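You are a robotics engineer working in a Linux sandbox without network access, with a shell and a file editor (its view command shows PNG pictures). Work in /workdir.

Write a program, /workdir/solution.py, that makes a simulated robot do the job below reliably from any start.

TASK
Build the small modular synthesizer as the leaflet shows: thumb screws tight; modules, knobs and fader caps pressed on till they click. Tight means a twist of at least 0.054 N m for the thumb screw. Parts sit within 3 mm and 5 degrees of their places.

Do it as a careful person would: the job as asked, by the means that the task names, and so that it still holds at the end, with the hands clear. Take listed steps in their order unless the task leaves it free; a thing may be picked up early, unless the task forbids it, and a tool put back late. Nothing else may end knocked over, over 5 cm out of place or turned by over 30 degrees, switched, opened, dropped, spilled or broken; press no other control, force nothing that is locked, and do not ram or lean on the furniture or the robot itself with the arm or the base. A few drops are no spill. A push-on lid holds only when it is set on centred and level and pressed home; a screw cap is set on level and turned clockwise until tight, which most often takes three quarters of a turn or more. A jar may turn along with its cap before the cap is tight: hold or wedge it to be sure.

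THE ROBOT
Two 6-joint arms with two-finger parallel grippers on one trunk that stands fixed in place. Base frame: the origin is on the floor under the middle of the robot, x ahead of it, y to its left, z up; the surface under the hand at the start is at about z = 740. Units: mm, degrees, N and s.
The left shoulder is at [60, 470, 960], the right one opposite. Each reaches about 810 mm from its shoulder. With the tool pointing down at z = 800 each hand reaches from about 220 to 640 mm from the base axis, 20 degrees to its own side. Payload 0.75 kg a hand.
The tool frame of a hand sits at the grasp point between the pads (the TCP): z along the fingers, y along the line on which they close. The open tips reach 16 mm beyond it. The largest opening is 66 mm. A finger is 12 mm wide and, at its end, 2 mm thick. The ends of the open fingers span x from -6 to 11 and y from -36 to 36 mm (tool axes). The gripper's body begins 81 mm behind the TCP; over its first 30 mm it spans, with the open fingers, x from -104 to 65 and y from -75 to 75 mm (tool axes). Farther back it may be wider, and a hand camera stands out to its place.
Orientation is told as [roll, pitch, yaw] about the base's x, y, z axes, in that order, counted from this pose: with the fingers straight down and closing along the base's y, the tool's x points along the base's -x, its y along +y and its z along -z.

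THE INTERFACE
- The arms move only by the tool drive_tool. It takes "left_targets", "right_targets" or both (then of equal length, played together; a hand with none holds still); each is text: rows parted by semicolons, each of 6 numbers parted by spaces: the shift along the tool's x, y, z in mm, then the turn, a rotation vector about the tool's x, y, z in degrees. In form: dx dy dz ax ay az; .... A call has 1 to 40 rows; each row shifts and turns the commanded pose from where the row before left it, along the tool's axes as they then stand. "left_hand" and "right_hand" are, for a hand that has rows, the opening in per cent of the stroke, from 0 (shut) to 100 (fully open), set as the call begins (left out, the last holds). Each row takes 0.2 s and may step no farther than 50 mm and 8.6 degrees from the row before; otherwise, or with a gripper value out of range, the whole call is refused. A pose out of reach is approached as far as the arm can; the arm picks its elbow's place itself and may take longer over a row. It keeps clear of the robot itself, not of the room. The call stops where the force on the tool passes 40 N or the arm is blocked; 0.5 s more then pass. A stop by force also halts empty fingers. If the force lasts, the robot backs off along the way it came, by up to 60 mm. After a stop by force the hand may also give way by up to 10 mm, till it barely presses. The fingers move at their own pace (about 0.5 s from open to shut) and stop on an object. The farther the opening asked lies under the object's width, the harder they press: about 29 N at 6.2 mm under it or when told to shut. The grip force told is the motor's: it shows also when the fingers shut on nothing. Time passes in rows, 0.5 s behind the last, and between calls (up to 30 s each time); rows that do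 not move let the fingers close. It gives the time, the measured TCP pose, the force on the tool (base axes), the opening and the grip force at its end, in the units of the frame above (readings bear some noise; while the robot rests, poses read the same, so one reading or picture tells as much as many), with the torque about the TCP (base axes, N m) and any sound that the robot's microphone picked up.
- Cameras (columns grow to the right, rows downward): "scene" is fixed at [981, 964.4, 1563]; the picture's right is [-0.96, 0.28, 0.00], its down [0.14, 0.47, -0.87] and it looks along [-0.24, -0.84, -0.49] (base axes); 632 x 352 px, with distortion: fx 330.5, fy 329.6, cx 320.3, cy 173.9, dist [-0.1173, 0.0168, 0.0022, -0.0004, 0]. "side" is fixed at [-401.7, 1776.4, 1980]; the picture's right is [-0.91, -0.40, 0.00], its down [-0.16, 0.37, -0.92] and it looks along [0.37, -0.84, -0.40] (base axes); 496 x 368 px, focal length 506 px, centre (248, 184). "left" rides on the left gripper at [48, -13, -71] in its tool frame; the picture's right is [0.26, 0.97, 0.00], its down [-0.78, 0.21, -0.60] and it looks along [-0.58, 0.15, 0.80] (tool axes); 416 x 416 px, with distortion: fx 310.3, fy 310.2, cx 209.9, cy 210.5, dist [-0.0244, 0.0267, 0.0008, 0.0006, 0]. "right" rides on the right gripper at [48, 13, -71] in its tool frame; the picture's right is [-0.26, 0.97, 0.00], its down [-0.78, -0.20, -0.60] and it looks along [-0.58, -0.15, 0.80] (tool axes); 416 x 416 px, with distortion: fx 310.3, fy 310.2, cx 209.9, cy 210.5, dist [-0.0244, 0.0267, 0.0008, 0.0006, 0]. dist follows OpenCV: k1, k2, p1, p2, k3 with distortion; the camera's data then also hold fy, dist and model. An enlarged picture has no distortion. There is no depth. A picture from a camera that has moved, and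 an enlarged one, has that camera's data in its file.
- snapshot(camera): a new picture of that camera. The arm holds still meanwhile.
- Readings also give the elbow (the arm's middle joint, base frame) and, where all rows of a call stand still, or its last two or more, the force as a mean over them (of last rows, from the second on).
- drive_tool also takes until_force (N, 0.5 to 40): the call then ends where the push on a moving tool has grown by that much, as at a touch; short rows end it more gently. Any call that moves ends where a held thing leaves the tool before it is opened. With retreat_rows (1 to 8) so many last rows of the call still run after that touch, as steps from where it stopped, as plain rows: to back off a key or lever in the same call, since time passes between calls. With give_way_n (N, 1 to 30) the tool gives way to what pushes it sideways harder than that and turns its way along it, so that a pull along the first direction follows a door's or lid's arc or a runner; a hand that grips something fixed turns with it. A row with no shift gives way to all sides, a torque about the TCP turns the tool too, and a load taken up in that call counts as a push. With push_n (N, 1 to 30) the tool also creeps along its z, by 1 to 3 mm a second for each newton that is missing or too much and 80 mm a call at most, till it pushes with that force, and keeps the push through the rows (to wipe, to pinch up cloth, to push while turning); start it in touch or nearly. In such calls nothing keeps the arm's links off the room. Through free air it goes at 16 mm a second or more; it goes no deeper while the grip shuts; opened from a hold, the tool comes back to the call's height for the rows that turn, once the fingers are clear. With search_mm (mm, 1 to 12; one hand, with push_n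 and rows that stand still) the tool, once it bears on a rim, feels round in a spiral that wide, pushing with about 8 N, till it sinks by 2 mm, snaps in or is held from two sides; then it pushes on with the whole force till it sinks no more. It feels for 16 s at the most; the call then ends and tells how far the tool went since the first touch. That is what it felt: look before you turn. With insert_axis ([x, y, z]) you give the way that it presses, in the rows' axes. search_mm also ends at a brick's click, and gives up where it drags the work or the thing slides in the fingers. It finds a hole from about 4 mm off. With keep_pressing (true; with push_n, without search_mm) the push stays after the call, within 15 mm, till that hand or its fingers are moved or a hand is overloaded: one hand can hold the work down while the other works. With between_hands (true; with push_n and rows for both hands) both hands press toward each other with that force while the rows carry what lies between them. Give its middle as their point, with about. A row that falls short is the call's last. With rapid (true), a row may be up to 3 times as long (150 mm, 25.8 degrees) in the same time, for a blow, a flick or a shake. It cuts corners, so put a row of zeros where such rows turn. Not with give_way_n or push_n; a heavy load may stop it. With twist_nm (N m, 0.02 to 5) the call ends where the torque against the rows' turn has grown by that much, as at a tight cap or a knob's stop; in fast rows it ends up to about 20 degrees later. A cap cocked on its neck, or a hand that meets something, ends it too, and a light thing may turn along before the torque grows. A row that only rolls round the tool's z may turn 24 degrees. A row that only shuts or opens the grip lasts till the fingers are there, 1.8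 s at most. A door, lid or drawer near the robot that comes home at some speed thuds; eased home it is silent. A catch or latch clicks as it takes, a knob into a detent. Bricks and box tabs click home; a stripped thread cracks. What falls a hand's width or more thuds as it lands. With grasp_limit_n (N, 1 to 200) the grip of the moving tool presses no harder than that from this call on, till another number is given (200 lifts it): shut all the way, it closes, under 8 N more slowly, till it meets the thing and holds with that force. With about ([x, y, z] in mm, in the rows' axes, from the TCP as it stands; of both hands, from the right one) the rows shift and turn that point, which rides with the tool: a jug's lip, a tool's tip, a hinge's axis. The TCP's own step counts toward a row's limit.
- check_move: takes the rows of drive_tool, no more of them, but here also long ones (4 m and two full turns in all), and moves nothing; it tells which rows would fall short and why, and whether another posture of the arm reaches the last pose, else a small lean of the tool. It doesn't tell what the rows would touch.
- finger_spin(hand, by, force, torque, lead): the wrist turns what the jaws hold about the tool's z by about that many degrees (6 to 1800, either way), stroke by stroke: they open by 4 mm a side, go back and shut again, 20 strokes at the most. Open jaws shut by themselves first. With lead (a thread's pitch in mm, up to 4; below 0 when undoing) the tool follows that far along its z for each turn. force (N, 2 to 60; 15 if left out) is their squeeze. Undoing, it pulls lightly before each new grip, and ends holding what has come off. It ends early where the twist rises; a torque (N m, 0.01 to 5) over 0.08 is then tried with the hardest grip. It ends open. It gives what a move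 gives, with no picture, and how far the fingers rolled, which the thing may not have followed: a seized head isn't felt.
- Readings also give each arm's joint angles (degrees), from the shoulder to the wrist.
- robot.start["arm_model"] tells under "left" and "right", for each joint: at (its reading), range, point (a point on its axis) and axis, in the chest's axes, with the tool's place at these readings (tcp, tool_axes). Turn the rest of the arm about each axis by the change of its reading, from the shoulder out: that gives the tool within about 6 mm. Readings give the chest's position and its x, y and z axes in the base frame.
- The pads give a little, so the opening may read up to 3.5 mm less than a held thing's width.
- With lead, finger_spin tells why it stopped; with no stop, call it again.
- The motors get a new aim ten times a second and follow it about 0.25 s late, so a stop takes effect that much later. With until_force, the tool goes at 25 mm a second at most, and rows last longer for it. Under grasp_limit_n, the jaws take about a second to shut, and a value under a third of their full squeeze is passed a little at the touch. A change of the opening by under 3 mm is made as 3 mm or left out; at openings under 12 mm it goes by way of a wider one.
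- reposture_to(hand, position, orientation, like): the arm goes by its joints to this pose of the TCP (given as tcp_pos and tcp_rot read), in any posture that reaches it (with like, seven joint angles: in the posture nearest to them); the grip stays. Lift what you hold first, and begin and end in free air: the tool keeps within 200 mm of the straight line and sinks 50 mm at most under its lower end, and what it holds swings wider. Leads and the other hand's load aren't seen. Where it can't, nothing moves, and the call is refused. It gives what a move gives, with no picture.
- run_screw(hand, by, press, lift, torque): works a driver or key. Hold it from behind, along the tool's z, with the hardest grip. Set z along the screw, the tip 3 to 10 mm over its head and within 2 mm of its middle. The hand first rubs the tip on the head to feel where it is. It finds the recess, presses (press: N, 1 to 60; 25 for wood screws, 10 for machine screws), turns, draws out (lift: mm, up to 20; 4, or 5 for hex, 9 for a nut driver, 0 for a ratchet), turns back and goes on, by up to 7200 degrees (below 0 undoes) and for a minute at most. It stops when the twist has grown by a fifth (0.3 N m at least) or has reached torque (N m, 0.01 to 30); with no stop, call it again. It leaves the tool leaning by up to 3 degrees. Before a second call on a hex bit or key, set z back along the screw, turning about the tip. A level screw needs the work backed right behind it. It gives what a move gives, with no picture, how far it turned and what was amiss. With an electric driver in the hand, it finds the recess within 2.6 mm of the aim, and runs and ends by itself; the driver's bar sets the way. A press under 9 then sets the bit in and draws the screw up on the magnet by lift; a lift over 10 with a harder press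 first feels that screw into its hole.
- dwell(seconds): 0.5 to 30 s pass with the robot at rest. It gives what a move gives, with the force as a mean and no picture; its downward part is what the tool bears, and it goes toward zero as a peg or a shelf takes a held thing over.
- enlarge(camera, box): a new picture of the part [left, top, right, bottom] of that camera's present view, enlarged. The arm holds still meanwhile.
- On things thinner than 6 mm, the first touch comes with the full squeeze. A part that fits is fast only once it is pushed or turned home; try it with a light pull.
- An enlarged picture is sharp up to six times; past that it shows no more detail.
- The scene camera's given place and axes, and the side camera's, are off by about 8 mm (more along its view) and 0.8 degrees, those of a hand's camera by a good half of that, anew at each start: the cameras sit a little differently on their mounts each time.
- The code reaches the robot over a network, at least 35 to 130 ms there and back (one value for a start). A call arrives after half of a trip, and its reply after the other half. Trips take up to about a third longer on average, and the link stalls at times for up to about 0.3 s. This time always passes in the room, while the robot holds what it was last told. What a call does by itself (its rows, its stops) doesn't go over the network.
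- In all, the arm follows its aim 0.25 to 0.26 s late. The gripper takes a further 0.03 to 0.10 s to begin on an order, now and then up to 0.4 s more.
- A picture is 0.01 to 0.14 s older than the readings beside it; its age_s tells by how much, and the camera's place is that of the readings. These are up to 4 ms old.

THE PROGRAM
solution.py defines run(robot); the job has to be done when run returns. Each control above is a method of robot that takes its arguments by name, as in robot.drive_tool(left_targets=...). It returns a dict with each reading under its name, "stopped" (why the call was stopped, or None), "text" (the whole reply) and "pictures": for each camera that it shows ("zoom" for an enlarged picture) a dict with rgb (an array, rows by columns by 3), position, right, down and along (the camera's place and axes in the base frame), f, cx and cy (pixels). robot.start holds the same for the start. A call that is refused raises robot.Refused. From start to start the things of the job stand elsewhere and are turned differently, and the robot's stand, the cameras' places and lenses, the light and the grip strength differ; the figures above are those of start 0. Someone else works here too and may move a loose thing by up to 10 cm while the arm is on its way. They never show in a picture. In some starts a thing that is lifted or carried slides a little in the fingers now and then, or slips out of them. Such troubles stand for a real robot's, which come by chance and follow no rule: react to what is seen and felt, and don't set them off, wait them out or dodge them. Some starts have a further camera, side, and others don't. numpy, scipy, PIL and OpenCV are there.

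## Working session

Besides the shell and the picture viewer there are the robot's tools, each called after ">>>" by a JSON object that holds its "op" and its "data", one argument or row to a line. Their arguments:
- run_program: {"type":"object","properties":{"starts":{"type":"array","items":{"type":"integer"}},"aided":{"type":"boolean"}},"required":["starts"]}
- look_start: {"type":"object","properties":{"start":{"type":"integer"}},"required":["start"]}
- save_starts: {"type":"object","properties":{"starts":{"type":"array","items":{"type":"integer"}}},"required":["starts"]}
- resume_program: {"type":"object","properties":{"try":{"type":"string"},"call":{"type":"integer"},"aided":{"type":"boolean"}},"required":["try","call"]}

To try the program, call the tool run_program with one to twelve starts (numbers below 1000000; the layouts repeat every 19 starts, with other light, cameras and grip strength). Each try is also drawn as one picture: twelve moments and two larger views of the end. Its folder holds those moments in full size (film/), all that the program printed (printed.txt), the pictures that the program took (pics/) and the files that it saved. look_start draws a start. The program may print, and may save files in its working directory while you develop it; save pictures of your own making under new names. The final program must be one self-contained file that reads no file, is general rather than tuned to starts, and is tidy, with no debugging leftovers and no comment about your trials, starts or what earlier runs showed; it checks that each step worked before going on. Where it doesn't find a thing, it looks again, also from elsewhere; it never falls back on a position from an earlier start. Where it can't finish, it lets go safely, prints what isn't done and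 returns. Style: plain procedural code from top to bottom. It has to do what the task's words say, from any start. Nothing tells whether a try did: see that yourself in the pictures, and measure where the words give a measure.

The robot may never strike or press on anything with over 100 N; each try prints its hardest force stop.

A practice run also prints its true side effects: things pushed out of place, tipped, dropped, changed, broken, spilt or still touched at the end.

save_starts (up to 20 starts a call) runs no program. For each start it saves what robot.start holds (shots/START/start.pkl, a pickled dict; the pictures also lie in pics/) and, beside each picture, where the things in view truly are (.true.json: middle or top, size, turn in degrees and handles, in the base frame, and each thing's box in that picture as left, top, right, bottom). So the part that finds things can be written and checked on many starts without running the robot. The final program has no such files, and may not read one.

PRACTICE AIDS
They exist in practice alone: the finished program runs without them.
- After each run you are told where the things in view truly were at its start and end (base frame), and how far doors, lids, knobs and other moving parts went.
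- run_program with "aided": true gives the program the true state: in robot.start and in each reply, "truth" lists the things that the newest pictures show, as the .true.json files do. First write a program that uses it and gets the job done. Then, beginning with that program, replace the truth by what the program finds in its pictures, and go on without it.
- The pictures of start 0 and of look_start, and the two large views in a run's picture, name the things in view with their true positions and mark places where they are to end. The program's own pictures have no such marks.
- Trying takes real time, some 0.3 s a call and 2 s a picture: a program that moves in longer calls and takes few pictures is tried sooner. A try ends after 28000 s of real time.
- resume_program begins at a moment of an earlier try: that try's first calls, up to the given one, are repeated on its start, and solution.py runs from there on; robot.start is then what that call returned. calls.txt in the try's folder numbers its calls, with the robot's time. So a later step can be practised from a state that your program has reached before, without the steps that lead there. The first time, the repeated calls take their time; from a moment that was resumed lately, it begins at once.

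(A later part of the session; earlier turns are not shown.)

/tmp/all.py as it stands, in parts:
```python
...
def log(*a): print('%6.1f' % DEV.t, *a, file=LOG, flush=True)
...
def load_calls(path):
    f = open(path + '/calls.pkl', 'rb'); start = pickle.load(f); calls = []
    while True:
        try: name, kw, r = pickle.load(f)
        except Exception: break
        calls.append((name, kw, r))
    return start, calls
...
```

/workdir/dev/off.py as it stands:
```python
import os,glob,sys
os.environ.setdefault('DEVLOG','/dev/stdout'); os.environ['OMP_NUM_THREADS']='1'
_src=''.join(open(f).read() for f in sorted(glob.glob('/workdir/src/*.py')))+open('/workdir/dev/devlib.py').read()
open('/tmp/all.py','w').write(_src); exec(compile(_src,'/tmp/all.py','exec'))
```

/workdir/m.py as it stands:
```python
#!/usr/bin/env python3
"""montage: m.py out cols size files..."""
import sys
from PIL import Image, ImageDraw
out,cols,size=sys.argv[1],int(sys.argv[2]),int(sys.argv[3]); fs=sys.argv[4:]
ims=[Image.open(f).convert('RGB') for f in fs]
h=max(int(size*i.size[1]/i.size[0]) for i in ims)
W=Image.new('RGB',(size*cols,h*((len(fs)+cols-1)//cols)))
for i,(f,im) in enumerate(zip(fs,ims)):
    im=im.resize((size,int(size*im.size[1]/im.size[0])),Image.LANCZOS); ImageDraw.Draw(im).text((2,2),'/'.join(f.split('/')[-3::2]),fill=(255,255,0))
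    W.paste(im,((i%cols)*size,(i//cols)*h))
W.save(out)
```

```bash
cd /workdir && dev/lg 025_start23 'STEP|STROKE|MISHAP|LEFT|PECK|GRIP' 150 | awk '$1>880 && $1<1420' | head -90
```

```text
 906.3 GRIP screw 12.2 14 [0.32 0.64 1.32]
 921.5 PECK screw [0. 0. 0.] [-0.08 -0.53  4.2   1.08  0.23  0.05] [1. 2. 8.]
 925.8 LEFT screw [ 0.06 -0.36  4.74 -0.87 -1.45 -0.  ] False
 946.4 STROKE right 159.0 0 [ 0.17 -0.21  5.83 -1.73 -0.65 74.99]
 958.8 STROKE right 160.0 0 [ 0.23 -0.13  5.3  -1.74 -0.64 74.99]
 971.1 STROKE right 160.0 0 [ 0.24 -0.08  4.76 -1.75 -0.66 74.99]
 982.1 STROKE right 160.0 0 [ 0.16 -0.08  4.16 -1.77 -0.7  74.99]
 994.0 STROKE right 159.0 0 [ 0.13 -0.01  3.58 -1.8  -0.71 74.99]
1005.0 STROKE right 159.0 0 [ 0.11  0.02  3.11 -1.81 -0.73 74.99]
1018.3 STROKE right 121.0 1 [ 0.09  0.08  2.6  -1.83 -0.72 74.99]
1028.6 STROKE right -146.0 2 [ 0.12  0.16  2.25 -1.87 -0.74 74.99]
1034.5 STROKE right -156.0 3 [ 0.17  0.2   2.22 -1.89 -0.73 74.99]
1037.5 STEP 8 screw blue module
1049.5 GRIP screw 12.6 14 [-0.22  0.14 -0.23]
1062.9 PECK screw [0. 0. 0.] [-0.15  0.11  4.09 -0.22  0.04 -0.02] [-4. -7. 16.]
1067.7 LEFT screw [-0.07  0.1   5.27 -2.27  2.58 -0.06] False
1082.8 STROKE right 159.0 0 [  -0.23    0.15    6.45   -4.01   -0.88 -120.02]
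1094.3 STROKE right 160.0 0 [  -0.37    0.14    5.86   -3.94   -0.9  -120.02]
1104.0 STROKE right 160.0 0 [  -0.45    0.13    5.3    -3.9    -0.92 -120.03]
1113.4 STROKE right 160.0 0 [  -0.42    0.18    4.81   -3.89   -0.94 -120.03]
1129.4 STROKE right 159.0 0 [  -0.4     0.21    4.23   -3.9    -0.93 -120.03]
1142.7 STROKE right 160.0 0 [  -0.38    0.23    3.56   -3.9    -0.92 -120.03]
1154.5 STROKE right 123.0 1 [  -0.33    0.3     3.06   -3.92   -0.91 -120.03]
1164.2 STROKE right -149.0 2 [  -0.37    0.36    2.64   -3.89   -0.95 -120.03]
1169.1 STROKE right -150.0 3 [  -0.4     0.37    2.56   -3.87   -0.98 -120.03]
1171.8 STEP 9 screw yellow module
1184.5 GRIP screw 12.2 14 [1.02 0.37 1.32]
1198.6 PECK screw [0. 0. 0.] [ 0.09 -0.07  3.67  0.16 -0.65 -0.48] [-2. -4.  8.]
1202.8 LEFT screw [-0.22 -0.33  4.74 -0.88 -1.45 -0.  ] False
1221.2 STROKE right 159.0 0 [-0.07 -0.23  5.94 -1.69 -0.63 74.99]
1231.8 STROKE right 160.0 0 [-0.09 -0.21  5.29 -1.69 -0.63 74.99]
1241.5 STROKE right 159.0 0 [-0.06 -0.16  4.75 -1.68 -0.63 74.99]
1257.2 STROKE right 159.0 0 [-0.09 -0.13  4.2  -1.69 -0.62 74.99]
1268.1 STROKE right 159.0 0 [-0.1  -0.08  3.63 -1.7  -0.63 74.99]
1279.9 STROKE right 160.0 0 [-0.21 -0.08  3.03 -1.7  -0.67 74.99]
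1293.8 STROKE right 160.0 0 [-0.22 -0.05  2.5  -1.7  -0.67 74.99]
1300.7 MISHAP the screw is not between the fingers
1314.9 MISHAP the screw is not between the fingers
1329.2 MISHAP the screw is not between the fingers
1333.9 STEP 10 screw green module
```

```bash
cd /workdir && awk '$1>1266 && $1<1335' runs/025_start23/log.txt | cut -c1-200 | grep -v "^ *[0-9.]* *rel" | head -70; cat runs/025_start23/printed.txt | head -30; ls runs/025_start23 | grep -v "^[vf][0-9]" | tr '\n' ' '
```

```text
1268.1    . r 14 [279.9 -96.  793.3] lag [-0.   -0.37 -0.01 -0.1  -0.45  0.7 ] F [ 0. -0.  0.] w 11.8 25.1
1268.1 STROKE right 159.0 0 [-0.1  -0.08  3.63 -1.7  -0.63 74.99]
1269.3    . r 2 [280.3 -96.2 793.4] lag [ 0.01 -0.33 -0.04 -0.   -0.44 -0.02] F [ 1.  1. -2.] w 23.8 0.0
1272.7    . r 14 [282.4 -97.3 793.6] lag [-0.   -0.33 -0.02  0.08 -0.46 -0.4 ] F [ 0.  0. -1.] w 23.8 0.1
1272.7 view 233 watch finger_-1:1.00 finger_1:1.00 blue_module:0.92 yellow_module:0.99 green_module:1.00 screw:0.58
1272.7        screw [279.5 -99.7 795.6] yaw 1.7 tilt 1.8 in tool [-3.79  0.02 -2.12] [ 0.04 -0.01 -1.  ]
1274.1    . r 2 [282.4 -97.2 793.6] lag [-0.   -0.32 -0.02  0.07 -0.46 -0.  ] F [-2. -3. -0.] w 12.0 25.0
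1279.9    . r 14 [280.1 -96.  793.1] lag [-0.03 -0.36 -0.07 -0.   -0.34  0.26] F [ 2.  2. -0.] w 11.8 24.9
1279.9 STROKE right 160.0 0 [-0.21 -0.08  3.03 -1.7  -0.67 74.99]
1281.0    . r 2 [280.5 -95.9 793. ] lag [-0.03 -0.37 -0.08  0.11 -0.26 -0.03] F [ 2.  2. -1.] w 23.8 0.0
1284.4    . r 14 [282.  -96.6 793.4] lag [-0.02 -0.31 -0.08 -0.11 -0.24  0.19] F [ 2.  4. -1.] w 23.8 0.0
1284.4 view 234 watch finger_-1:1.00 finger_1:1.00 blue_module:0.92 yellow_module:0.99 green_module:1.00 screw:0.58
1284.4        screw [279.5 -99.7 795.1] yaw 1.9 tilt 1.8 in tool [-3.95  0.7  -1.81] [ 0.04 -0.01 -1.  ]
1285.6    . r 2 [280.7 -99.3 793.4] lag [-0.03 -0.25 -0.08 -0.14 -0.43  0.21] F [-2. -4. -2.] w 23.8 0.1
1286.5    . r 2 [282.5 -96.6 793.4] lag [-0.03 -0.23 -0.04 -0.12  0.2   0.23] F [0. 2. 1.] w 23.8 0.1
1287.5    . r 2 [281.6 -98.7 793.5] lag [-0.02 -0.22  0.03  0.04 -0.27  0.15] F [-3. -4. -0.] w 23.8 0.1
1288.5    . r 2 [282.3 -97.3 793.4] lag [-0.   -0.18 -0.01  0.06  0.1   0.18] F [ 0.  2. -0.] w 23.8 0.0
1289.7    . r 2 [282.5 -97.5 793.5] lag [ 0.04 -0.18  0.02  0.08 -0.19 -0.18] F [-1. -2. -0.] w 12.2 24.7
1293.8    . r 14 [280.2 -91.7 794.6] lag [-0.24 -0.16  0.21 -0.11  0.49 -0.02] F [1. 1. 1.] w 0.0 19.5 stopped in row 14 (right hand): the held thing left the tool; the commanded pose is now the measu
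1293.8 STROKE right 160.0 0 [-0.22 -0.05  2.5  -1.7  -0.67 74.99]
1294.9    . r 2 [280.2 -91.7 794.5] lag [ 0.   -0.01 -0.   -0.    0.01 -0.  ] F [0. 0. 0.] w 24.0 0.0
1298.3    . r 14 [281.2 -95.2 794.1] lag [-0.01  0.16 -0.39  0.17 -0.08 -0.43] F [-2. -4.  0.] w 24.0 0.1
1298.3 view 235 watch finger_-1:1.00 finger_1:1.00 blue_module:0.12 yellow_module:0.04 green_module:0.35 screw:0.11
1298.3        screw [279.5 -99.7 795.1] yaw 1.9 tilt 1.8 in tool [-4.22  2.25 -1.08] [ 0.05 -0.01 -1.  ]
1299.5    . r 2 [281.8 -98.1 793.6] lag [ 0.01  0.42 -0.34 -0.08 -0.08  0.18] F [-5. -8.  2.] w 24.0 0.0
1300.7    . r 2 [282.1 -97.9 793.5] lag [ 0.01  0.27 -0.26 -0.07  0.11  0.1 ] F [-2. -4.  2.] w 0.0 19.7
1300.7 MISHAP the screw is not between the fingers
1301.5    . l 1 [322.1 445.9 953.5] lag [-0.03  0.01 -0.34 -0.    0.15 -0.05] F [-0.  1.  2.] w 66.0 0.1
1302.3    . r 1 [282.1 -97.7 793.5] lag [0. 0. 0. 0. 0. 0.] F [ 1. -2.  1.] w 0.0 19.7
1303.5    . r 2 [282.1 -97.7 793.4] lag [ 0.   -0.01 -0.   -0.    0.01 -0.  ] F [-0.  0.  1.] w 10.0 0.1
1305.4    . r 7 [283.1 -96.7 845. ] lag [ 0.01 -1.34 -0.16  0.11  0.02 -0.33] F [-0. -0. -6.] w 10.0 0.1
1306.6    . r 3 [282.8 -96.9 828.3] lag [-0.31  0.7   0.42  0.24  0.04  0.46] F [1. 2. 4.] w 25.9 0.1
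1307.8    . r 3 [ 281.5 -100.4  809.9] lag [-0.05  0.32 -0.09 -0.2  -0.18 -0.29] F [-0. -1.  3.] w 25.9 0.1
1308.8    . r 2 [283.7 -97.4 802.2] lag [ 0.03  0.52 -0.11 -0.14  0.24  0.09] F [-0.  3.  3.] w 25.9 0.1
1309.8    . r 2 [ 281.8 -100.5  791.4] lag [ 0.02 -0.06  0.33  0.17 -0.64 -0.05] F [0. 2. 4.] w 25.9 0.0
1310.7    . r 2 [ 281.3 -100.7  790. ] lag [ 0.02 -1.14 -0.24  0.04  0.11  0.16] F [ 2.  2. -4.] w 25.9 0.1
1311.7    . r 2 [ 280.4 -102.1  790.2] lag [ 0.01 -0.85 -0.89  0.06  0.16  0.15] F [-1. -1. -5.] w 25.9 0.1
1312.5    . r 1 [ 280.2 -101.1  790.6] lag [ 0.01 -0.8  -0.31  0.16  0.1  -0.89] F [ 0. -0. -4.] w 25.9 0.1
1312.5 view 236 watch finger_-1:1.00 finger_1:1.00 blue_module:0.09 yellow_module:0.07 green_module:0.35 screw:0.09
1312.5        screw [279.5 -99.7 795.1] yaw 1.9 tilt 1.8 in tool [ 0.36 -1.53 -4.53] [ 0.03 -0.01 -1.  ]
1313.7    . r 2 [282.1 -98.1 793. ] lag [ 0.02 -0.65 -0.28  0.16  0.01 -0.06] F [-2. -4. -3.] w 25.9 0.1
1314.9    . r 2 [282.1 -97.5 793.4] lag [ 0.03 -0.64 -0.22 -0.06 -0.01 -0.06] F [-3. -4. -3.] w 0.0 19.5
1314.9 MISHAP the screw is not between the fingers
1315.7    . l 1 [319.4 446.8 950.1] lag [-0.05  0.01 -0.32 -0.01  0.13 -0.08] F [-1.  1.  1.] w 66.0 0.1
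1316.5    . r 1 [282.8 -96.6 793.4] lag [ 0.02 -0.06  0.06 -0.    0.16 -0.13] F [-1. -2.  1.] w 0.0 19.2
1317.6    . r 2 [282.2 -97.  793.4] lag [ 0.03 -0.06  0.07 -0.14 -0.03  0.01] F [-2. -2.  1.] w 10.0 0.0
1319.6    . r 7 [282.6 -97.  844.1] lag [ 0.06 -1.23 -0.55 -0.03  0.32 -0.23] F [-0. -0. -6.] w 10.0 0.0
1320.8    . r 3 [283.4 -97.5 827.3] lag [ 0.06  0.32  0.86 -0.1  -0.54  0.49] F [1. 2. 3.] w 25.9 0.0
1322.0    . r 3 [282.5 -99.4 810.9] lag [ 0.1   0.56 -0.28 -0.11  0.33  0.01] F [1. 1. 4.] w 25.9 0.0
1323.0    . r 2 [ 280.7 -101.5  800.2] lag [ 0.09  0.26 -0.09 -0.   -0.47 -0.04] F [0. 3. 4.] w 25.9 0.0
1323.9    . r 2 [282.4 -98.8 791.7] lag [ 0.08  0.22  0.05 -0.17  0.11 -0.01] F [-0. -0.  4.] w 25.9 0.0
1324.8    . r 1 [282.6 -98.8 790.9] lag [ 0.16  0.2   0.06  0.1  -0.15 -0.09] F [-2. -3.  2.] w 25.9 0.1
1324.8 view 237 watch finger_-1:1.00 finger_1:0.89 blue_module:0.04 yellow_module:0.12 green_module:0.38 screw:0.11
1324.8        screw [279.5 -99.7 795.1] yaw 1.9 tilt 1.8 in tool [-2.91 -1.29 -4.2 ] [ 0.04 -0.01 -1.  ]
1326.0    . r 2 [ 281.7 -100.   790.6] lag [ 0.13  0.12 -0.72  0.38  0.38 -0.33] F [-4. -6. -0.] w 25.9 0.0
1327.0    . r 2 [282.4 -98.8 793.1] lag [ 0.08  0.12 -0.23  0.35 -0.21 -0.31] F [-4. -7.  0.] w 25.9 0.0
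1328.0    . r 2 [281.4 -98.1 792.9] lag [ 0.1   0.07 -0.23 -0.13 -0.27  0.02] F [-4. -6.  0.] w 25.9 0.0
1329.2    . r 2 [280.3 -96.9 793.1] lag [ 0.08  0.04 -0.15 -0.41 -0.13  0.34] F [-3. -5.  1.] w 0.0 19.6
1329.2 MISHAP the screw is not between the fingers
1330.0    . l 1 [317.9 448.  947.8] lag [-0.19  0.01 -0.31 -0.01  0.29 -0.16] F [ 2. -0.  4.] w 66.0 0.0
1330.7    . r 1 [280.5 -96.7 793.2] lag [ 0.    0.    0.01  0.01  0.03 -0.  ] F [-0.  1.  1.] w 0.0 19.3
1331.9    . r 2 [280.6 -96.7 793.2] lag [ 0.01  0.    0.01  0.02  0.03 -0.2 ] F [-1. -1.  1.] w 10.0 0.1
1333.9    . r 7 [281.2 -95.9 845.8] lag [ 0.08 -1.07 -0.4  -0.16  0.18 -0.  ] F [ 0.  0. -6.] w 10.0 0.1
1333.9 FAILED screw
1333.9 CHECKPOINT s10 call 931
1333.9 STEP 10 screw green module
1333.9 plan screw [279.5 -99.7 795.1] yaw 1.9 tilt 1.8 cost 0.0 checks 2 r [ 279. -100.  795.] lean 2/0 op 13 > r [ 294. -147.  794.] lean 1/-0 op 7
Mishap: the red module slipped out of the fingers
Mishap: the white module slipped out of the fingers
Mishap: the screw is not between the fingers
Mishap: the screw is not between the fingers
Mishap: the screw is not between the fingers
Mishap: the screw isn't on its seat
Mishap: the screw isn't on its seat
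Mishap: stopped in row 3 (right hand): the force on the tool passed its limit at 40 N (the readings are from after the stop); the commanded pose is now the measured one
Mishap: stopped in row 2 (right hand): the force on the tool passed its limit at 40 N (the readings are from after the stop); the commanded pose is now the measured one
Mishap: the grasp of the screw failed
Mishap: the screw doesn't go in
Mishap: the grasp of the screw failed
calls.pkl calls.txt cp_s1.pkl cp_s10.pkl cp_s11.pkl cp_s2.pkl cp_s3.pkl cp_s4.pkl cp_s5.pkl cp_s6.pkl cp_s7.pkl cp_s8.pkl cp_s9.pkl cp_survey.pkl film film.png log.txt pics printed.txt solution.py 
```

```bash
cd /workdir && python3 m.py /tmp/a.png 3 420 runs/025_start23/v234.jpg runs/025_start23/v235.jpg runs/025_start23/v238.jpg
```

```text
(no output)
```

View /tmp/a.png

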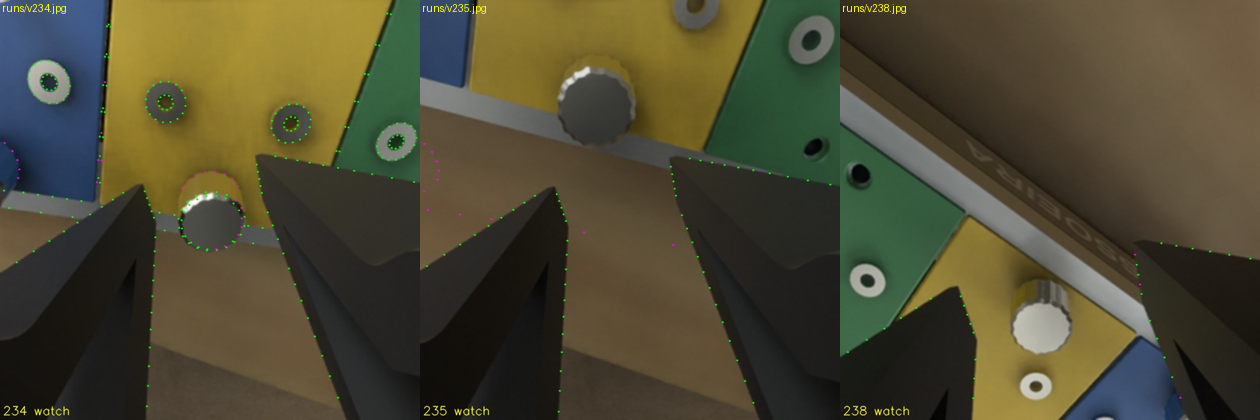

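```bash
cd /workdir; dev/lg 025_start19 'STEP|plan|MISHAP|GRIP|LAID|fits|PECK screw' 190 | awk '$1>700' | grep -n "" | sed -n '1,75p' | cut -d: -f2-
```

```text
 740.9 plan screw [ 378.  -248.6  769.2] yaw 0.3 tilt 3.4 cost 0.3 checks 2 r [ 378. -249.  769.] lean 7/0 op 7 > r [228. 108. 795.] lean 10/0 op 13
 760.6 GRIP screw 12.4 14 [ 1.08 -0.75  0.51]
 776.8 PECK screw [0. 0. 0.] [-0.1  -0.23  4.17 -0.27  0.11  0.02] [ 0.  3. 10.]
 896.0 STEP 8 screw blue module
 896.0 plan screw [ 378.6 -284.4  769.2] yaw -0.4 tilt 3.2 cost 0.0 checks 2 r [ 379. -284.  769.] lean 3/-0 op 7 > r [243.  57. 795.] lean 0/-0 op 7
 907.5 GRIP screw 11.8 14 [-0.9  -0.76 -1.02]
 923.5 PECK screw [0. 0. 0.] [ 0.39 -0.4   4.53 -0.28  1.42  0.05] [-1. -3.  9.]
1041.3 STEP 9 screw yellow module
1041.3 plan screw [ 413.1 -292.5  755.6] yaw -56.2 tilt 88.1 cost 10.1 checks 368 r [ 413. -293.  756.] lean 22/-0 op 4 > r [ 490. -420.  747.] lean 20/0 op 13 > r [ 490. -420.  747.] lean 4
1063.7 GRIP screw 11.8 14 [-1.63 -1.3  -0.96]
1076.2 LAID [ 1.67 -0.54 -2.13  0.11 -0.01  0.04]
1080.3 plan screw [ 492.1 -420.7  745.1] yaw -127.0 tilt 91.0 cost 7.9 checks 197 r [ 492. -421.  745.] lean 1/0 op 7 > r [ 490. -420.  747.] lean 0/0 op 13 > r [ 490. -420.  747.] lean 40/0
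1090.6 GRIP screw 11.8 14 [ 0.55 -0.07  2.25]
1099.0 LAID [-0.31 -0.18 -2.42 -0.96  0.33 -0.14]
1102.8 plan screw [ 490.6 -420.7  744.6] yaw -105.6 tilt 91.4 cost 8.1 checks 212 r [ 491. -421.  745.] lean 1/-0 op 4 > r [ 490. -420.  747.] lean 0/0 op 13 > r [ 490. -420.  747.] lean 40/
1113.0 GRIP screw 11.8 14 [-1.34 -0.45  0.86]
1121.3 LAID [-0.06  0.26 -1.4   0.37 -1.06 -0.18]
1125.2 plan screw [ 490.5 -420.8  744.7] yaw 45.6 tilt 86.7 cost 8.2 checks 226 r [ 490. -421.  745.] lean 3/-1 op 4 > r [ 490. -420.  747.] lean 0/0 op 13 > r [ 490. -420.  747.] lean 40/0 
1137.7 GRIP screw 11.8 14 [-0.53 -0.1  -0.9 ]
1146.0 LAID [ 2.35 -0.04 -1.52  0.92 -1.1  -0.01]
1149.9 plan screw [ 492.8 -420.7  744.9] yaw -4.2 tilt 89.7 cost 7.9 checks 199 r [ 493. -421.  745.] lean 1/-0 op 7 > r [ 490. -420.  747.] lean 0/0 op 13 > r [ 490. -420.  747.] lean 40/0 
1160.8 GRIP screw 11.8 14 [-0.85 -0.13  0.29]
1170.2 LAID [ 1.01 -0.72 -3.08  0.77 -0.91 -0.12]
1174.3 plan screw [ 493.1 -420.3  743.5] yaw 52.8 tilt 85.7 cost 9.8 checks 322 r [ 493. -420.  744.] lean 4/-0 op 4 > r [ 490. -420.  747.] lean 0/0 op 13 > r [ 490. -420.  747.] lean 40/0 
1184.8 GRIP screw 11.8 14 [-0.16 -0.25 -0.71]
1194.0 LAID [ 1.69  1.11 -2.95  0.73 -0.67  0.54]
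1197.8 plan screw [ 491.9 -419.9  743.6] yaw 52.5 tilt 88.6 cost 9.1 checks 296 r [ 492. -420.  744.] lean 1/-0 op 4 > r [ 490. -420.  747.] lean 0/0 op 13 > r [ 490. -420.  747.] lean 40/0 
1209.2 GRIP screw 11.8 14 [0.91 0.73 1.08]
1218.4 LAID [ 1.23  0.27 -2.46  0.51 -0.53  0.08]
1222.3 MISHAP the screw can't be turned the right way
1227.4 plan screw [ 351.1 -323.3  755.8] yaw -89.8 tilt 87.9 cost 10.4 checks 282 r [ 351. -323.  756.] lean 3/2 op 4 > r [ 400. -420.  747.] lean 0/0 op 13 > r [ 400. -420.  747.] lean 40/0
1247.4 GRIP screw 11.8 14 [-1.21 -1.03  0.58]
1258.6 LAID [ 3.06  0.87 -1.08 -0.65 -0.72  0.  ]
1262.5 plan screw [ 402.8 -419.4  745.1] yaw -158.2 tilt 91.5 cost 7.9 checks 127 r [ 403. -419.  745.] lean 2/-1 op 7 > r [ 400. -420.  747.] lean 0/0 op 13 > r [ 400. -420.  747.] lean 40/
1272.6 GRIP screw 11.8 14 [-0.98 -1.33  0.55]
1281.8 LAID [ 0.66  0.03 -2.11 -0.45 -1.07 -0.1 ]
1285.5 plan screw [ 400.1 -420.2  744.3] yaw -169.5 tilt 91.5 cost 8.3 checks 144 r [ 400. -420.  744.] lean 2/-0 op 4 > r [ 400. -420.  747.] lean 0/0 op 13 > r [ 400. -420.  747.] lean 40/
1294.5 GRIP screw 11.8 14 [ 0.11 -0.27  1.63]
1303.7 LAID [ 0.31 -0.51 -2.97 -0.37 -0.48 -0.07]
1307.6 plan screw [ 399.7 -420.9  743.9] yaw -156.8 tilt 90.8 cost 8.6 checks 167 r [ 400. -421.  744.] lean 1/-0 op 4 > r [ 400. -420.  747.] lean 0/0 op 13 > r [ 400. -420.  747.] lean 40/
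1317.8 GRIP screw 11.8 14 [1.11 1.   0.12]
1327.2 LAID [ 0.68  0.02 -4.74  0.87 -1.23  0.19]
1331.1 MISHAP no screw can be found and grasped
1344.7 fits screw s0.60 a0.29 [ 398. -419.  745.] tilt 92 hz 2 hx 112 | s0.53 a0.21 [ 397. -420.  744.] tilt 172 hz 24 hx 179
1349.4 fits screw s0.52 a0.13 [ 398. -420.  745.] tilt 92 hz 1 hx 106
1357.9 fits screw s0.64 a0.29 [ 398. -421.  746.] tilt 90 hz -4 hx -92 | s0.49 a0.21 [ 396. -420.  744.] tilt 177 hz 89 hx 180
1361.5 fits screw s0.50 a0.14 [ 398. -420.  746.] tilt 88 hz -3 hx -83
1369.7 fits screw s0.19 a0.36 [ 660. -354.  746.] tilt 80 hz -76 hx -73
1378.1 fits screw s0.88 a0.26 [ 415. -207.  757.] tilt 87 hz -28 hx -103 | s0.46 a0.20 [ 414. -207.  754.] tilt 175 hz 50 hx 180
1382.1 fits screw s0.79 a0.21 [ 416. -207.  757.] tilt 86 hz -28 hx -95 | s0.49 a0.21 [ 414. -207.  754.] tilt 176 hz 48 hx 178
1382.1 plan screw [ 415.7 -207.   756.5] yaw -95.4 tilt 86.3 cost 11.5 checks 366 r [ 416. -207.  757.] lean 9/6 op 4 > r [ 400. -420.  747.] lean 10/0 op 13 > r [ 400. -420.  747.] lean 40/
1398.2 GRIP screw 11.8 14 [-0.25 -1.41 -0.44]
1404.5 LAID [-1.7  -0.25  8.82  0.34 -0.4   0.21]
1408.4 plan screw [ 398.6 -421.1  756.3] yaw 171.8 tilt 92.2 cost 5.3 checks 46 r [ 399. -421.  756.] lean 42/0 op 13 > r [ 378. -248.  770.] lean 50/0 op 13 > r [ 378. -248.  770.] lean 0/0
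1416.6 GRIP screw 11.8 14 [-0.12 -0.08 -0.06]
1430.6 PECK screw [0. 0. 0.] [ 0.56 -0.1   9.75  0.61 -0.2   0.01] [-2. -0.  9.]
1440.6 PECK screw [0. 0. 0.] [-0.51 -1.78  0.07  0.36  0.04 -0.1 ] [-5. -6.  9.]
1444.5 plan screw [ 378.  -248.9  769.3] yaw -89.9 tilt 2.5 cost 0.0 checks 2 r [ 378. -249.  769.] lean 2/-0 op 13 > r [255.  11. 795.] lean 0/-0 op 13
1456.9 GRIP screw 12.1 14 [-1.16  0.44 -0.59]
1472.3 PECK screw [0. 0. 0.] [-0.03 -0.23  3.65  1.25  0.06 -0.15] [-2. -9. 10.]
1588.9 STEP 10 screw green module
1588.9 plan screw [ 491.2 -420.5  745.6] yaw -152.8 tilt 92.1 cost 7.9 checks 193 r [ 491. -420.  746.] lean 2/1 op 7 > r [ 460. -420.  747.] lean 0/0 op 13 > r [ 460. -420.  747.] lean 40/0
1608.3 GRIP screw 11.8 14 [-0.8   0.09 -1.1 ]
1617.6 LAID [-0.14  0.21 -1.4   0.53 -0.51 -0.21]
1621.3 plan screw [ 459.6 -420.4  745.3] yaw -79.8 tilt 92.9 cost 7.9 checks 182 r [ 460. -420.  745.] lean 3/-1 op 7 > r [ 460. -420.  747.] lean 0/0 op 13 > r [ 460. -420.  747.] lean 40/0
1630.3 GRIP screw 11.8 14 [-0.3  -0.58  0.89]
1638.5 LAID [ 0.83  0.57 -1.23  0.8  -0.42 -0.03]
1642.1 plan screw [ 461.2 -419.9  745.3] yaw -68.2 tilt 90.9 cost 7.9 checks 179 r [ 461. -420.  745.] lean 1/-0 op 7 > r [ 535. -420.  747.] lean 0/0 op 13 > r [ 535. -420.  747.] lean 40/0
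1652.6 GRIP screw 11.8 14 [1.05 0.57 0.74]
1661.5 LAID [-0.96  0.16 -1.18  0.76  0.05  0.11]
1665.4 plan screw [ 533.9 -420.4  745.2] yaw -44.5 tilt 91.5 cost 7.9 checks 161 r [ 534. -420.  745.] lean 2/-0 op 7 > r [ 535. -420.  747.] lean 0/0 op 13 > r [ 535. -420.  747.] lean 40/0
1674.3 GRIP screw 11.8 14 [0.99 0.17 0.74]
1683.5 LAID [ 1.2   0.12 -1.53  0.38 -0.67 -0.02]
1687.8 plan screw [ 536.3 -420.6  745.4] yaw -44.7 tilt 92.2 cost 7.9 checks 163 r [ 536. -421.  745.] lean 2/-1 op 7 > r [ 535. -420.  747.] lean 0/0 op 13 > r [ 535. -420.  747.] lean 40/0
1696.0 GRIP screw 11.8 14 [-1.21 -0.52  0.56]
```

```bash
cd /workdir && cat > dev/tim.py <<'E'
import sys; exec(open('/workdir/dev/off.py').read())
import re
for run in sys.argv[1:]:
    start, calls = load_calls('/workdir/runs/'+run)
    t=0; rows=0; nd=0; npic=0; extra=0; big=[]
    for k,(n,kw,r) in enumerate(calls):
        if n=='drive_tool':
            m=len((kw.get('left_targets') or kw['right_targets']).split(';')); rows+=m; nd+=1
            e=r['time']-t-0.2*m-0.5; extra+=e; big.append(e); t=r['time']
        else: npic+=1
    big=np.array(big)
    print(run,'T',t,'drives',nd,'rows',rows,'=%.0f s'%(rows*.2),'tails %.0f'%(nd*.5),'pics',npic,'extra %.0f'%extra,'median',np.median(big),'sum>1s',big[big>1].sum(),'sum>4s',big[big>4].sum())
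    print(' ', [(m[1],int(float(m[0]))) for m in re.findall(r'([\d.]+) CHECKPOINT (\w+)',open(f'/workdir/runs/{run}/log.txt').read())])
E
python3 dev/tim.py 025_start26 025_start19; grep -h STROKE runs/025_start{19,26}/log.txt | awk '{printf "%s/%s ", $4, $5; if ($5==3) print ""}'
```

```text
025_start26 T 2232.0 drives 1344 rows 5705 =1141 s tails 672 pics 306 extra 419 median 0.1999999999998181 sum>1s 150.30000000000078 sum>4s 54.5000000000002
  [('survey', 261), ('s1', 308), ('s2', 488), ('s3', 570), ('s4', 612), ('s5', 661), ('s6', 707), ('s7', 751), ('s8', 961), ('s9', 1110), ('s10', 1264), ('s11', 1550), ('s12', 1712), ('s13', 1768), ('s14', 1802), ('s15', 1867), ('s16', 1930), ('s17', 1964), ('s18', 2011), ('s19', 2087), ('s20', 2187)]
025_start19 T 2776.0 drives 1646 rows 6920 =1384 s tails 823 pics 412 extra 569 median 0.19999999999997708 sum>1s 210.69999999999953 sum>4s 63.10000000000025
  [('survey', 281), ('s1', 335), ('s2', 425), ('s3', 515), ('s4', 562), ('s5', 606), ('s6', 650), ('s7', 692), ('s8', 896), ('s9', 1041), ('s10', 1588), ('s11', 1916), ('s12', 2345), ('s13', 2404), ('s14', 2441), ('s15', 2476), ('s16', 2515), ('s17', 2553), ('s18', 2600), ('s19', 2655), ('s20', 2731)]
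159.0/0 159.0/0 160.0/0 159.0/0 160.0/0 160.0/0 111.0/1 -160.0/2 -159.0/3 
160.0/0 160.0/0 159.0/0 159.0/0 159.0/0 159.0/0 106.0/1 -132.0/2 -160.0/3 
160.0/0 159.0/0 160.0/0 160.0/0 160.0/0 159.0/0 96.0/1 -140.0/2 -135.0/3 
159.0/0 159.0/0 160.0/0 160.0/0 159.0/0 159.0/0 108.0/1 -160.0/2 -158.0/3 
160.0/0 160.0/0 160.0/0 160.0/0 159.0/0 159.0/0 123.0/1 -148.0/2 -148.0/3 
160.0/0 160.0/0 160.0/0 159.0/0 160.0/0 160.0/0 94.0/1 -131.0/2 -156.0/3 
160.0/0 159.0/0 160.0/0 160.0/0 159.0/0 160.0/0 99.0/1 -159.0/2 -159.0/3 
159.0/0 159.0/0 160.0/0 160.0/0 159.0/0 160.0/0 117.0/1 -138.0/2 -159.0/3 
159.0/0 159.0/0 159.0/0 160.0/0 159.0/0 159.0/0 96.0/1 -141.0/2 -154.0/3 
159.0/0 160.0/0 160.0/0 160.0/0 160.0/0 160.0/0 103.0/1 -158.0/2 -157.0/3 
```

```bash
cd /workdir; cat dev/ff.py; python3 dev/ff.py 025_start19 screw | cut -c1-150 | head -40; sed -n 1,200p src/10_geometry.py | grep -n "^def \|^PAINT\|^SHADES" 
```

```text
"""ff.py run pattern: list fit pictures whose log line matches"""
import sys,re
n=0
for l in open(sys.argv[1]+'/log.txt'):
    w=l.split()
    if len(w)>2 and w[1]=='view': n=int(w[2])
    elif len(w)>1 and w[1]=='fits':
        n+=1
        if re.search(sys.argv[2],l): print('%s/f%03d.jpg'%(sys.argv[1],n)); print(n,l[:170].rstrip(),file=sys.stderr)
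9:def unit(v):
13:def turn(vector):
18:def turn_of(R):
23:def angle_between(a, b):
27:def pose(R=np.eye(3), at=(0, 0, 0)):
33:def shifted(T, by):
37:def nudged(T, step):
42:def step_between(A, B):
47:def apply(T, points):
55:def about(axis, degrees):
66:def heading(v):
72:PAINT = {
79:SHADES = {  # how much darker or lighter than that a paint may look, as a logarithm
83:PAINTS = list(PAINT)
84:PAINT_RGB = np.array(list(PAINT.values()), float)
89:def box(paint, xs, ys, zs, blur=0.15):
95:def rod(paint, x, y, radius, zs, blur=0.15):
99:def wedge(paint, low, high, blur=0.15):
105:def span(middle, size):
109:def edge_marks(solid):
132:def shape(solids):
146:def scenery(placed):
158:def cast(scene, eye, rays):
186:def clearance(scene, points, limit=30.0):Traceback (most recent call last):
  File "/workdir/dev/ff.py", line 4, in <module>
    for l in open(sys.argv[1]+'/log.txt'):
             ~~~~^^^^^^^^^^^^^^^^^^^^^^^^
FileNotFoundError: [Errno 2] No such file or directory: '025_start19/log.txt'
```

```bash
cd /workdir && sed -n 62,200p src/10_geometry.py
```

```text
    R[..., j, i], R[..., i, j] = np.sin(a), -np.sin(a)
    return R


def heading(v):
    return np.arctan2(v[..., 1], v[..., 0]) / DEG


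# ---------------------------------------------------------------- solids

PAINT = {
    'table': (160, 136, 100), 'board': (86, 93, 100), 'walnut': (89, 69, 59), 'beech': (150, 130, 98),
    'black': (45, 47, 49), 'hole': (25, 25, 25), 'rail': (178, 184, 187), 'steel': (150, 150, 146),
    'pcb': (52, 80, 63), 'holder': (92, 98, 104), 'finger': (44, 43, 42), 'mirror': (62, 63, 56),
    'red': (148, 67, 62), 'blue': (72, 96, 138), 'yellow': (184, 162, 70), 'green': (64, 108, 74),
    'white': (182, 183, 174), 'paper': (150, 150, 145),
}
SHADES = {  # how much darker or lighter than that a paint may look, as a logarithm
    'black': (-1.2, 0.3), 'hole': (-1.2, 0.5), 'finger': (-0.8, 1.0), 'mirror': (-0.8, 0.6), 'steel': (-1, 0.4),
    'white': (-0.35, 0.2), 'walnut': (-0.9, 0.15), 'holder': (-0.9, 0.2), 'pcb': (-1, 0.2),
}
PAINTS = list(PAINT)
PAINT_RGB = np.array(list(PAINT.values()), float)
BLOCK_FACES = [(0, 1, 3, 2), (4, 6, 7, 5), (0, 4, 5, 1), (2, 3, 7, 6), (0, 2, 6, 4), (1, 5, 7, 3)]
BLOCK_EDGES = [(a, a | bit) for a in range(8) for bit in (1, 2, 4) if not a & bit]


def box(paint, xs, ys, zs, blur=0.15):
    """A block. blur tells, in mm, how well a picture's edges follow its own; None: not at all."""
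    corners = np.array(list(itertools.product(sorted(xs), sorted(ys), sorted(zs))), float)
    return {'paint': paint, 'corners': corners, 'radius': 0, 'blur': blur}


def rod(paint, x, y, radius, zs, blur=0.15):
    return {**box(paint, span(x, 2 * radius), span(y, 2 * radius), zs, blur), 'radius': radius}


def wedge(paint, low, high, blur=0.15):
    """A block that tapers between two sections, each (xs, ys, z)."""
    corners = [(sorted(xs)[i], sorted(ys)[j], z) for i in (0, 1) for j in (0, 1) for xs, ys, z in (low, high)]
    return {'paint': paint, 'corners': np.array(corners, float), 'radius': 0, 'blur': blur}


def span(middle, size):
    return middle - size / 2, middle + size / 2


def edge_marks(solid):
    """Rows of point, direction and radius along a solid's edges; a radius marks a rod's outline."""
    corners, radius, marks = solid['corners'], solid['radius'], []

    def along(a, b, offset=0):
        count = int(np.clip(1.6 * norm(b - a) ** 0.55, 0, 40)) if norm(b - a) > 2.5 else 0
        marks.extend([*(a + (b - a) * (i + 1) / (count + 1)), *unit(b - a), offset] for i in range(count))

    if radius:
        low, high = corners[::2].mean(0), corners[1::2].mean(0)
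        for end in (low, high) if high[2] - low[2] > 0.5 else (high,):
            for R in about(2, np.linspace(0, 360, 2 * int(4 + radius), endpoint=False)):
                marks.append([*(end + radius * R[:, 0]), *R[:, 1], 0])
        along(low, high, radius)
        along(low, high, -radius)
    else:
        flat = corners[1, 2] - corners[0, 2] < 0.5
        for a, b in BLOCK_EDGES:
            if a % 2 or not flat:
                along(corners[a], corners[b])
    return marks


def shape(solids):
    """Solids gathered in arrays: their faces as planes and their edges as marks."""
    corners = np.array([s['corners'] for s in solids])
    quads = corners[:, BLOCK_FACES]
    normals = unit(np.cross(quads[:, :, 2] - quads[:, :, 0], quads[:, :, 3] - quads[:, :, 1]))
    centre = corners.mean(1)
    marks = [m + [i, s['blur']] for i, s in enumerate(solids) if s['blur'] for m in edge_marks(s)]
    return {'corners': corners, 'normals': normals, 'offsets': np.sum(normals * quads.mean(2), -1),
            'centre': centre, 'extent': norm(corners - centre[:, None], axis=-1).max(1),
            'radius': np.array([s['radius'] for s in solids], float),
            'paint': np.array([PAINTS.index(s['paint']) for s in solids]),
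            'marks': np.array(marks, float).reshape(-1, 9)}


def scenery(placed):
    """The solids of (shape, pose) pairs, all in one frame."""
    pieces = []
    for owner, (form, T) in enumerate(placed):
        normals, count = form['normals'] @ T[:3, :3].T, len(form['paint'])
        pieces.append({'normals': normals, 'offsets': form['offsets'] + normals @ T[:3, 3],
                       'centre': apply(T, form['centre']), 'axis': np.tile(T[:3, 2], (count, 1)),
                       'owner': np.full(count, owner), 'index': np.arange(count),
                       'extent': form['extent'], 'radius': form['radius'], 'paint': form['paint']})
    return {key: np.concatenate([piece[key] for piece in pieces]) for key in pieces[0]}


def cast(scene, eye, rays):
    """For unit rays from eye: the distance to the first solid, that solid (or -1) and its normal."""
    towards = scene['centre'] - eye
    ahead = rays @ towards.T
    ray, solid = np.nonzero(np.sum(towards ** 2, 1) - np.maximum(ahead, 0) ** 2 < scene['extent'] ** 2)
    normals = scene['normals'][solid]
    slope = np.einsum('nij,nj->ni', normals, rays[ray]) + 1e-12
    reach = (scene['offsets'] - scene['normals'] @ eye)[solid] / slope
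    entries = np.where(slope < 0, reach, -1e9)
    face, rows = entries.argmax(1), np.arange(len(ray))
    enter, leave, normal = entries[rows, face], np.where(slope > 0, reach, 1e9).min(1), normals[rows, face]
    k = np.flatnonzero((scene['radius'][solid] > 0) & (enter < leave))
    axis, start, way = scene['axis'][solid[k]], -towards[solid[k]], rays[ray[k]]
    start, way = (v - axis * np.sum(v * axis, 1, keepdims=True) for v in (start, way))
    a, b = np.sum(way ** 2, 1) + 1e-12, np.sum(way * start, 1)
    inside = b * b - a * (np.sum(start ** 2, 1) - scene['radius'][solid[k]] ** 2)
    root = np.sqrt(np.maximum(inside, 0))
    near = (-b - root) / a
    normal[k] = np.where((near > enter[k])[:, None], unit(start + way * near[:, None]), normal[k])
    enter[k] = np.maximum(enter[k], near)
    leave[k] = np.where(inside > 0, np.minimum(leave[k], (root - b) / a), -1e9)
    hits = np.flatnonzero((enter < leave) & (enter > 0))
    hits = hits[np.argsort(-enter[hits])]
    depth, first, facing = np.full(len(rays), 1e5), np.full(len(rays), -1), np.tile(Z, (len(rays), 1))
    depth[ray[hits]], first[ray[hits]], facing[ray[hits]] = enter[hits], solid[hits], normal[hits]
    return depth, first, facing


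def clearance(scene, points, limit=30.0):
    """About how far each point is from the nearest solid, up to limit."""
    flat = points.reshape(-1, 3)
    point, solid = np.nonzero(cdist(flat, scene['centre']) < scene['extent'] + limit)
    beyond = np.einsum('nij,nj->ni', scene['normals'][solid], flat[point]) - scene['offsets'][solid]
    k = np.flatnonzero(scene['radius'][solid] > 0)
    radial = norm(np.cross(flat[point[k]] - scene['centre'][solid[k]], scene['axis'][solid[k]]), axis=1)
    beyond[k, 0], beyond[k, 1:4] = radial - scene['radius'][solid[k]], -1e3
    gaps = np.full(len(flat), limit)
    np.minimum.at(gaps, point, norm(np.maximum(beyond, 0), axis=1) + np.minimum(beyond.max(1), 0))
    return gaps.reshape(points.shape[:-1])
```

```bash
cd /workdir && python3 dev/ff.py runs/025_start19 screw 2>&1 >/dev/null | cut -c1-140 | head -50
```

```text
73  228.0 fits screw s0.83 a0.43 [ 351. -323.  755.] tilt 88 hz -132 hx -114 | s0.55 a0.34 [ 354. -324.  754.] tilt 178 hz 120 hx -179
75  231.2 fits screw s0.81 a0.37 [ 351. -323.  755.] tilt 88 hz -132 hx -83 | s0.74 a0.24 [ 354. -322.  753.] tilt 18 hz 153 hx 2
78  237.7 fits screw s0.85 a0.53 [ 416. -207.  756.] tilt 88 hz -27 hx -102 | s0.78 a0.34 [ 414. -208.  757.] tilt 5 hz 76 hx -1
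80  241.3 fits screw s0.84 a0.35 [ 416. -207.  756.] tilt 88 hz -27 hx -111
83  247.4 fits screw s0.85 a0.54 [ 413. -293.  756.] tilt 86 hz -54 hx -57 | s0.81 a0.35 [ 412. -292.  757.] tilt 10 hz 56 hx 0
85  251.1 fits screw s0.84 a0.46 [ 413. -293.  756.] tilt 87 hz -54 hx -42 | s0.51 a0.37 [ 412. -291.  754.] tilt 167 hz 44 hx 177
88  259.0 fits screw s0.30 a0.44 [ 659. -210.  743.] tilt 91 hz 71 hx -90 | s0.10 a0.39 [ 659. -210.  741.] tilt 172 hz -136 hx -180
91  266.8 fits screw s0.87 a0.29 [ 379. -284.  769.] tilt 5 hz -159 hx 0 | s0.36 a0.35 [ 379. -284.  768.] tilt 174 hz 68 hx 180
94  274.7 fits screw s0.32 a0.43 [ 657. -212.  748.] tilt 93 hz -177 hx 11 | s0.14 a0.41 [ 660. -211.  742.] tilt 172 hz -68 hx -180
97  281.8 fits screw s0.88 a0.32 [ 379. -248.  769.] tilt 5 hz -161 hx 0 | s0.45 a0.37 [ 379. -248.  768.] tilt 174 hz -4 hx -176
218 1344.7 fits screw s0.60 a0.29 [ 398. -419.  745.] tilt 92 hz 2 hx 112 | s0.53 a0.21 [ 397. -420.  744.] tilt 172 hz 24 hx 179
220 1349.4 fits screw s0.52 a0.13 [ 398. -420.  745.] tilt 92 hz 1 hx 106
224 1357.9 fits screw s0.64 a0.29 [ 398. -421.  746.] tilt 90 hz -4 hx -92 | s0.49 a0.21 [ 396. -420.  744.] tilt 177 hz 89 hx 180
226 1361.5 fits screw s0.50 a0.14 [ 398. -420.  746.] tilt 88 hz -3 hx -83
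230 1369.7 fits screw s0.19 a0.36 [ 660. -354.  746.] tilt 80 hz -76 hx -73
234 1378.1 fits screw s0.88 a0.26 [ 415. -207.  757.] tilt 87 hz -28 hx -103 | s0.46 a0.20 [ 414. -207.  754.] tilt 175 hz 50 hx 180
236 1382.1 fits screw s0.79 a0.21 [ 416. -207.  757.] tilt 86 hz -28 hx -95 | s0.49 a0.21 [ 414. -207.  754.] tilt 176 hz 48 hx 178
306 1931.9 fits screw s0.19 a-0.54 [ 417. -206.  759.] tilt 97 hz -25 hx -142
310 1941.1 fits screw s0.34 a0.04 [302. -99. 791.] tilt 170 hz -130 hx 179 | s0.25 a0.02 [300. -94. 795.] tilt 83 hz 67 hx 60
313 1948.8 fits screw s0.15 a-0.25 [ 260. -158.  758.] tilt 93 hz -163 hx 14
317 1958.5 fits screw s0.15 a0.39 [ 665. -283.  747.] tilt 81 hz -54 hx -53
320 1965.3 fits screw s0.50 a0.31 [ 399. -419.  745.] tilt 93 hz 2 hx 119 | s0.48 a0.24 [ 398. -421.  744.] tilt 175 hz 27 hx 179
324 1973.9 fits screw s0.21 a0.03 [295. -90. 790.] tilt 84 hz 101 hx 94 | s0.12 a0.03 [295. -99. 790.] tilt 176 hz 167 hx -180
328 1984.2 fits screw s0.01 a-0.19 [ 704. -435.  748.] tilt 92 hz -97 hx 85
332 1993.8 fits screw s0.48 a0.39 [376. -55. 788.] tilt 84 hz 90 hx 84 | s0.38 a0.26 [376. -59. 792.] tilt 174 hz 78 hx 180
336 2004.1 fits screw s0.00 a-0.02 [357.  44. 795.] tilt 100 hz 108 hx -72 | s0.33 a-0.07 [356.  45. 790.] tilt 165 hz -107 hx -180
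341 2017.9 fits screw s0.59 a0.37 [376. -55. 788.] tilt 91 hz 91 hx -94 | s0.47 a0.28 [375. -57. 793.] tilt 176 hz 135 hx -179
343 2020.7 fits screw s0.61 a0.35 [374. -53. 782.] tilt 82 hz 90 hx 86 | s0.38 a0.28 [375. -54. 792.] tilt 170 hz -42 hx 179
346 2039.8 fits screw s0.53 a0.37 [374. -52. 781.] tilt 81 hz 94 hx 88 | s0.40 a0.26 [376. -58. 790.] tilt 172 hz -22 hx -180
348 2042.5 fits screw s0.35 a0.31 [375. -53. 793.] tilt 177 hz 137 hx -180 | s0.45 a0.25 [372. -50. 796.] tilt 86 hz 104 hx 179
352 2052.3 fits screw s0.28 a0.37 [371. -52. 791.] tilt 92 hz 109 hx -41 | s0.39 a0.26 [376. -57. 790.] tilt 172 hz 61 hx 179
356 2063.6 fits screw s0.61 a0.30 [ 399. -420.  744.] tilt 91 hz -0 hx 94 | s0.43 a0.18 [ 397. -421.  744.] tilt 179 hz -35 hx -180
358 2067.1 fits screw s0.56 a0.14 [ 399. -420.  744.] tilt 92 hz -1 hx 94
```

```bash
cd /workdir && python3 - <<'E'
import cv2,numpy as np
R='runs/025_start19/'
ims=[]
for n in (220,343,85,88):
    im=cv2.imread(R+'f%03d.jpg'%n); ims.append(cv2.resize(im,(640,320)))
cv2.imwrite('/tmp/a.png',np.vstack([np.hstack(ims[:2]),np.hstack(ims[2:])]))
E
```

```text
(no output)
```

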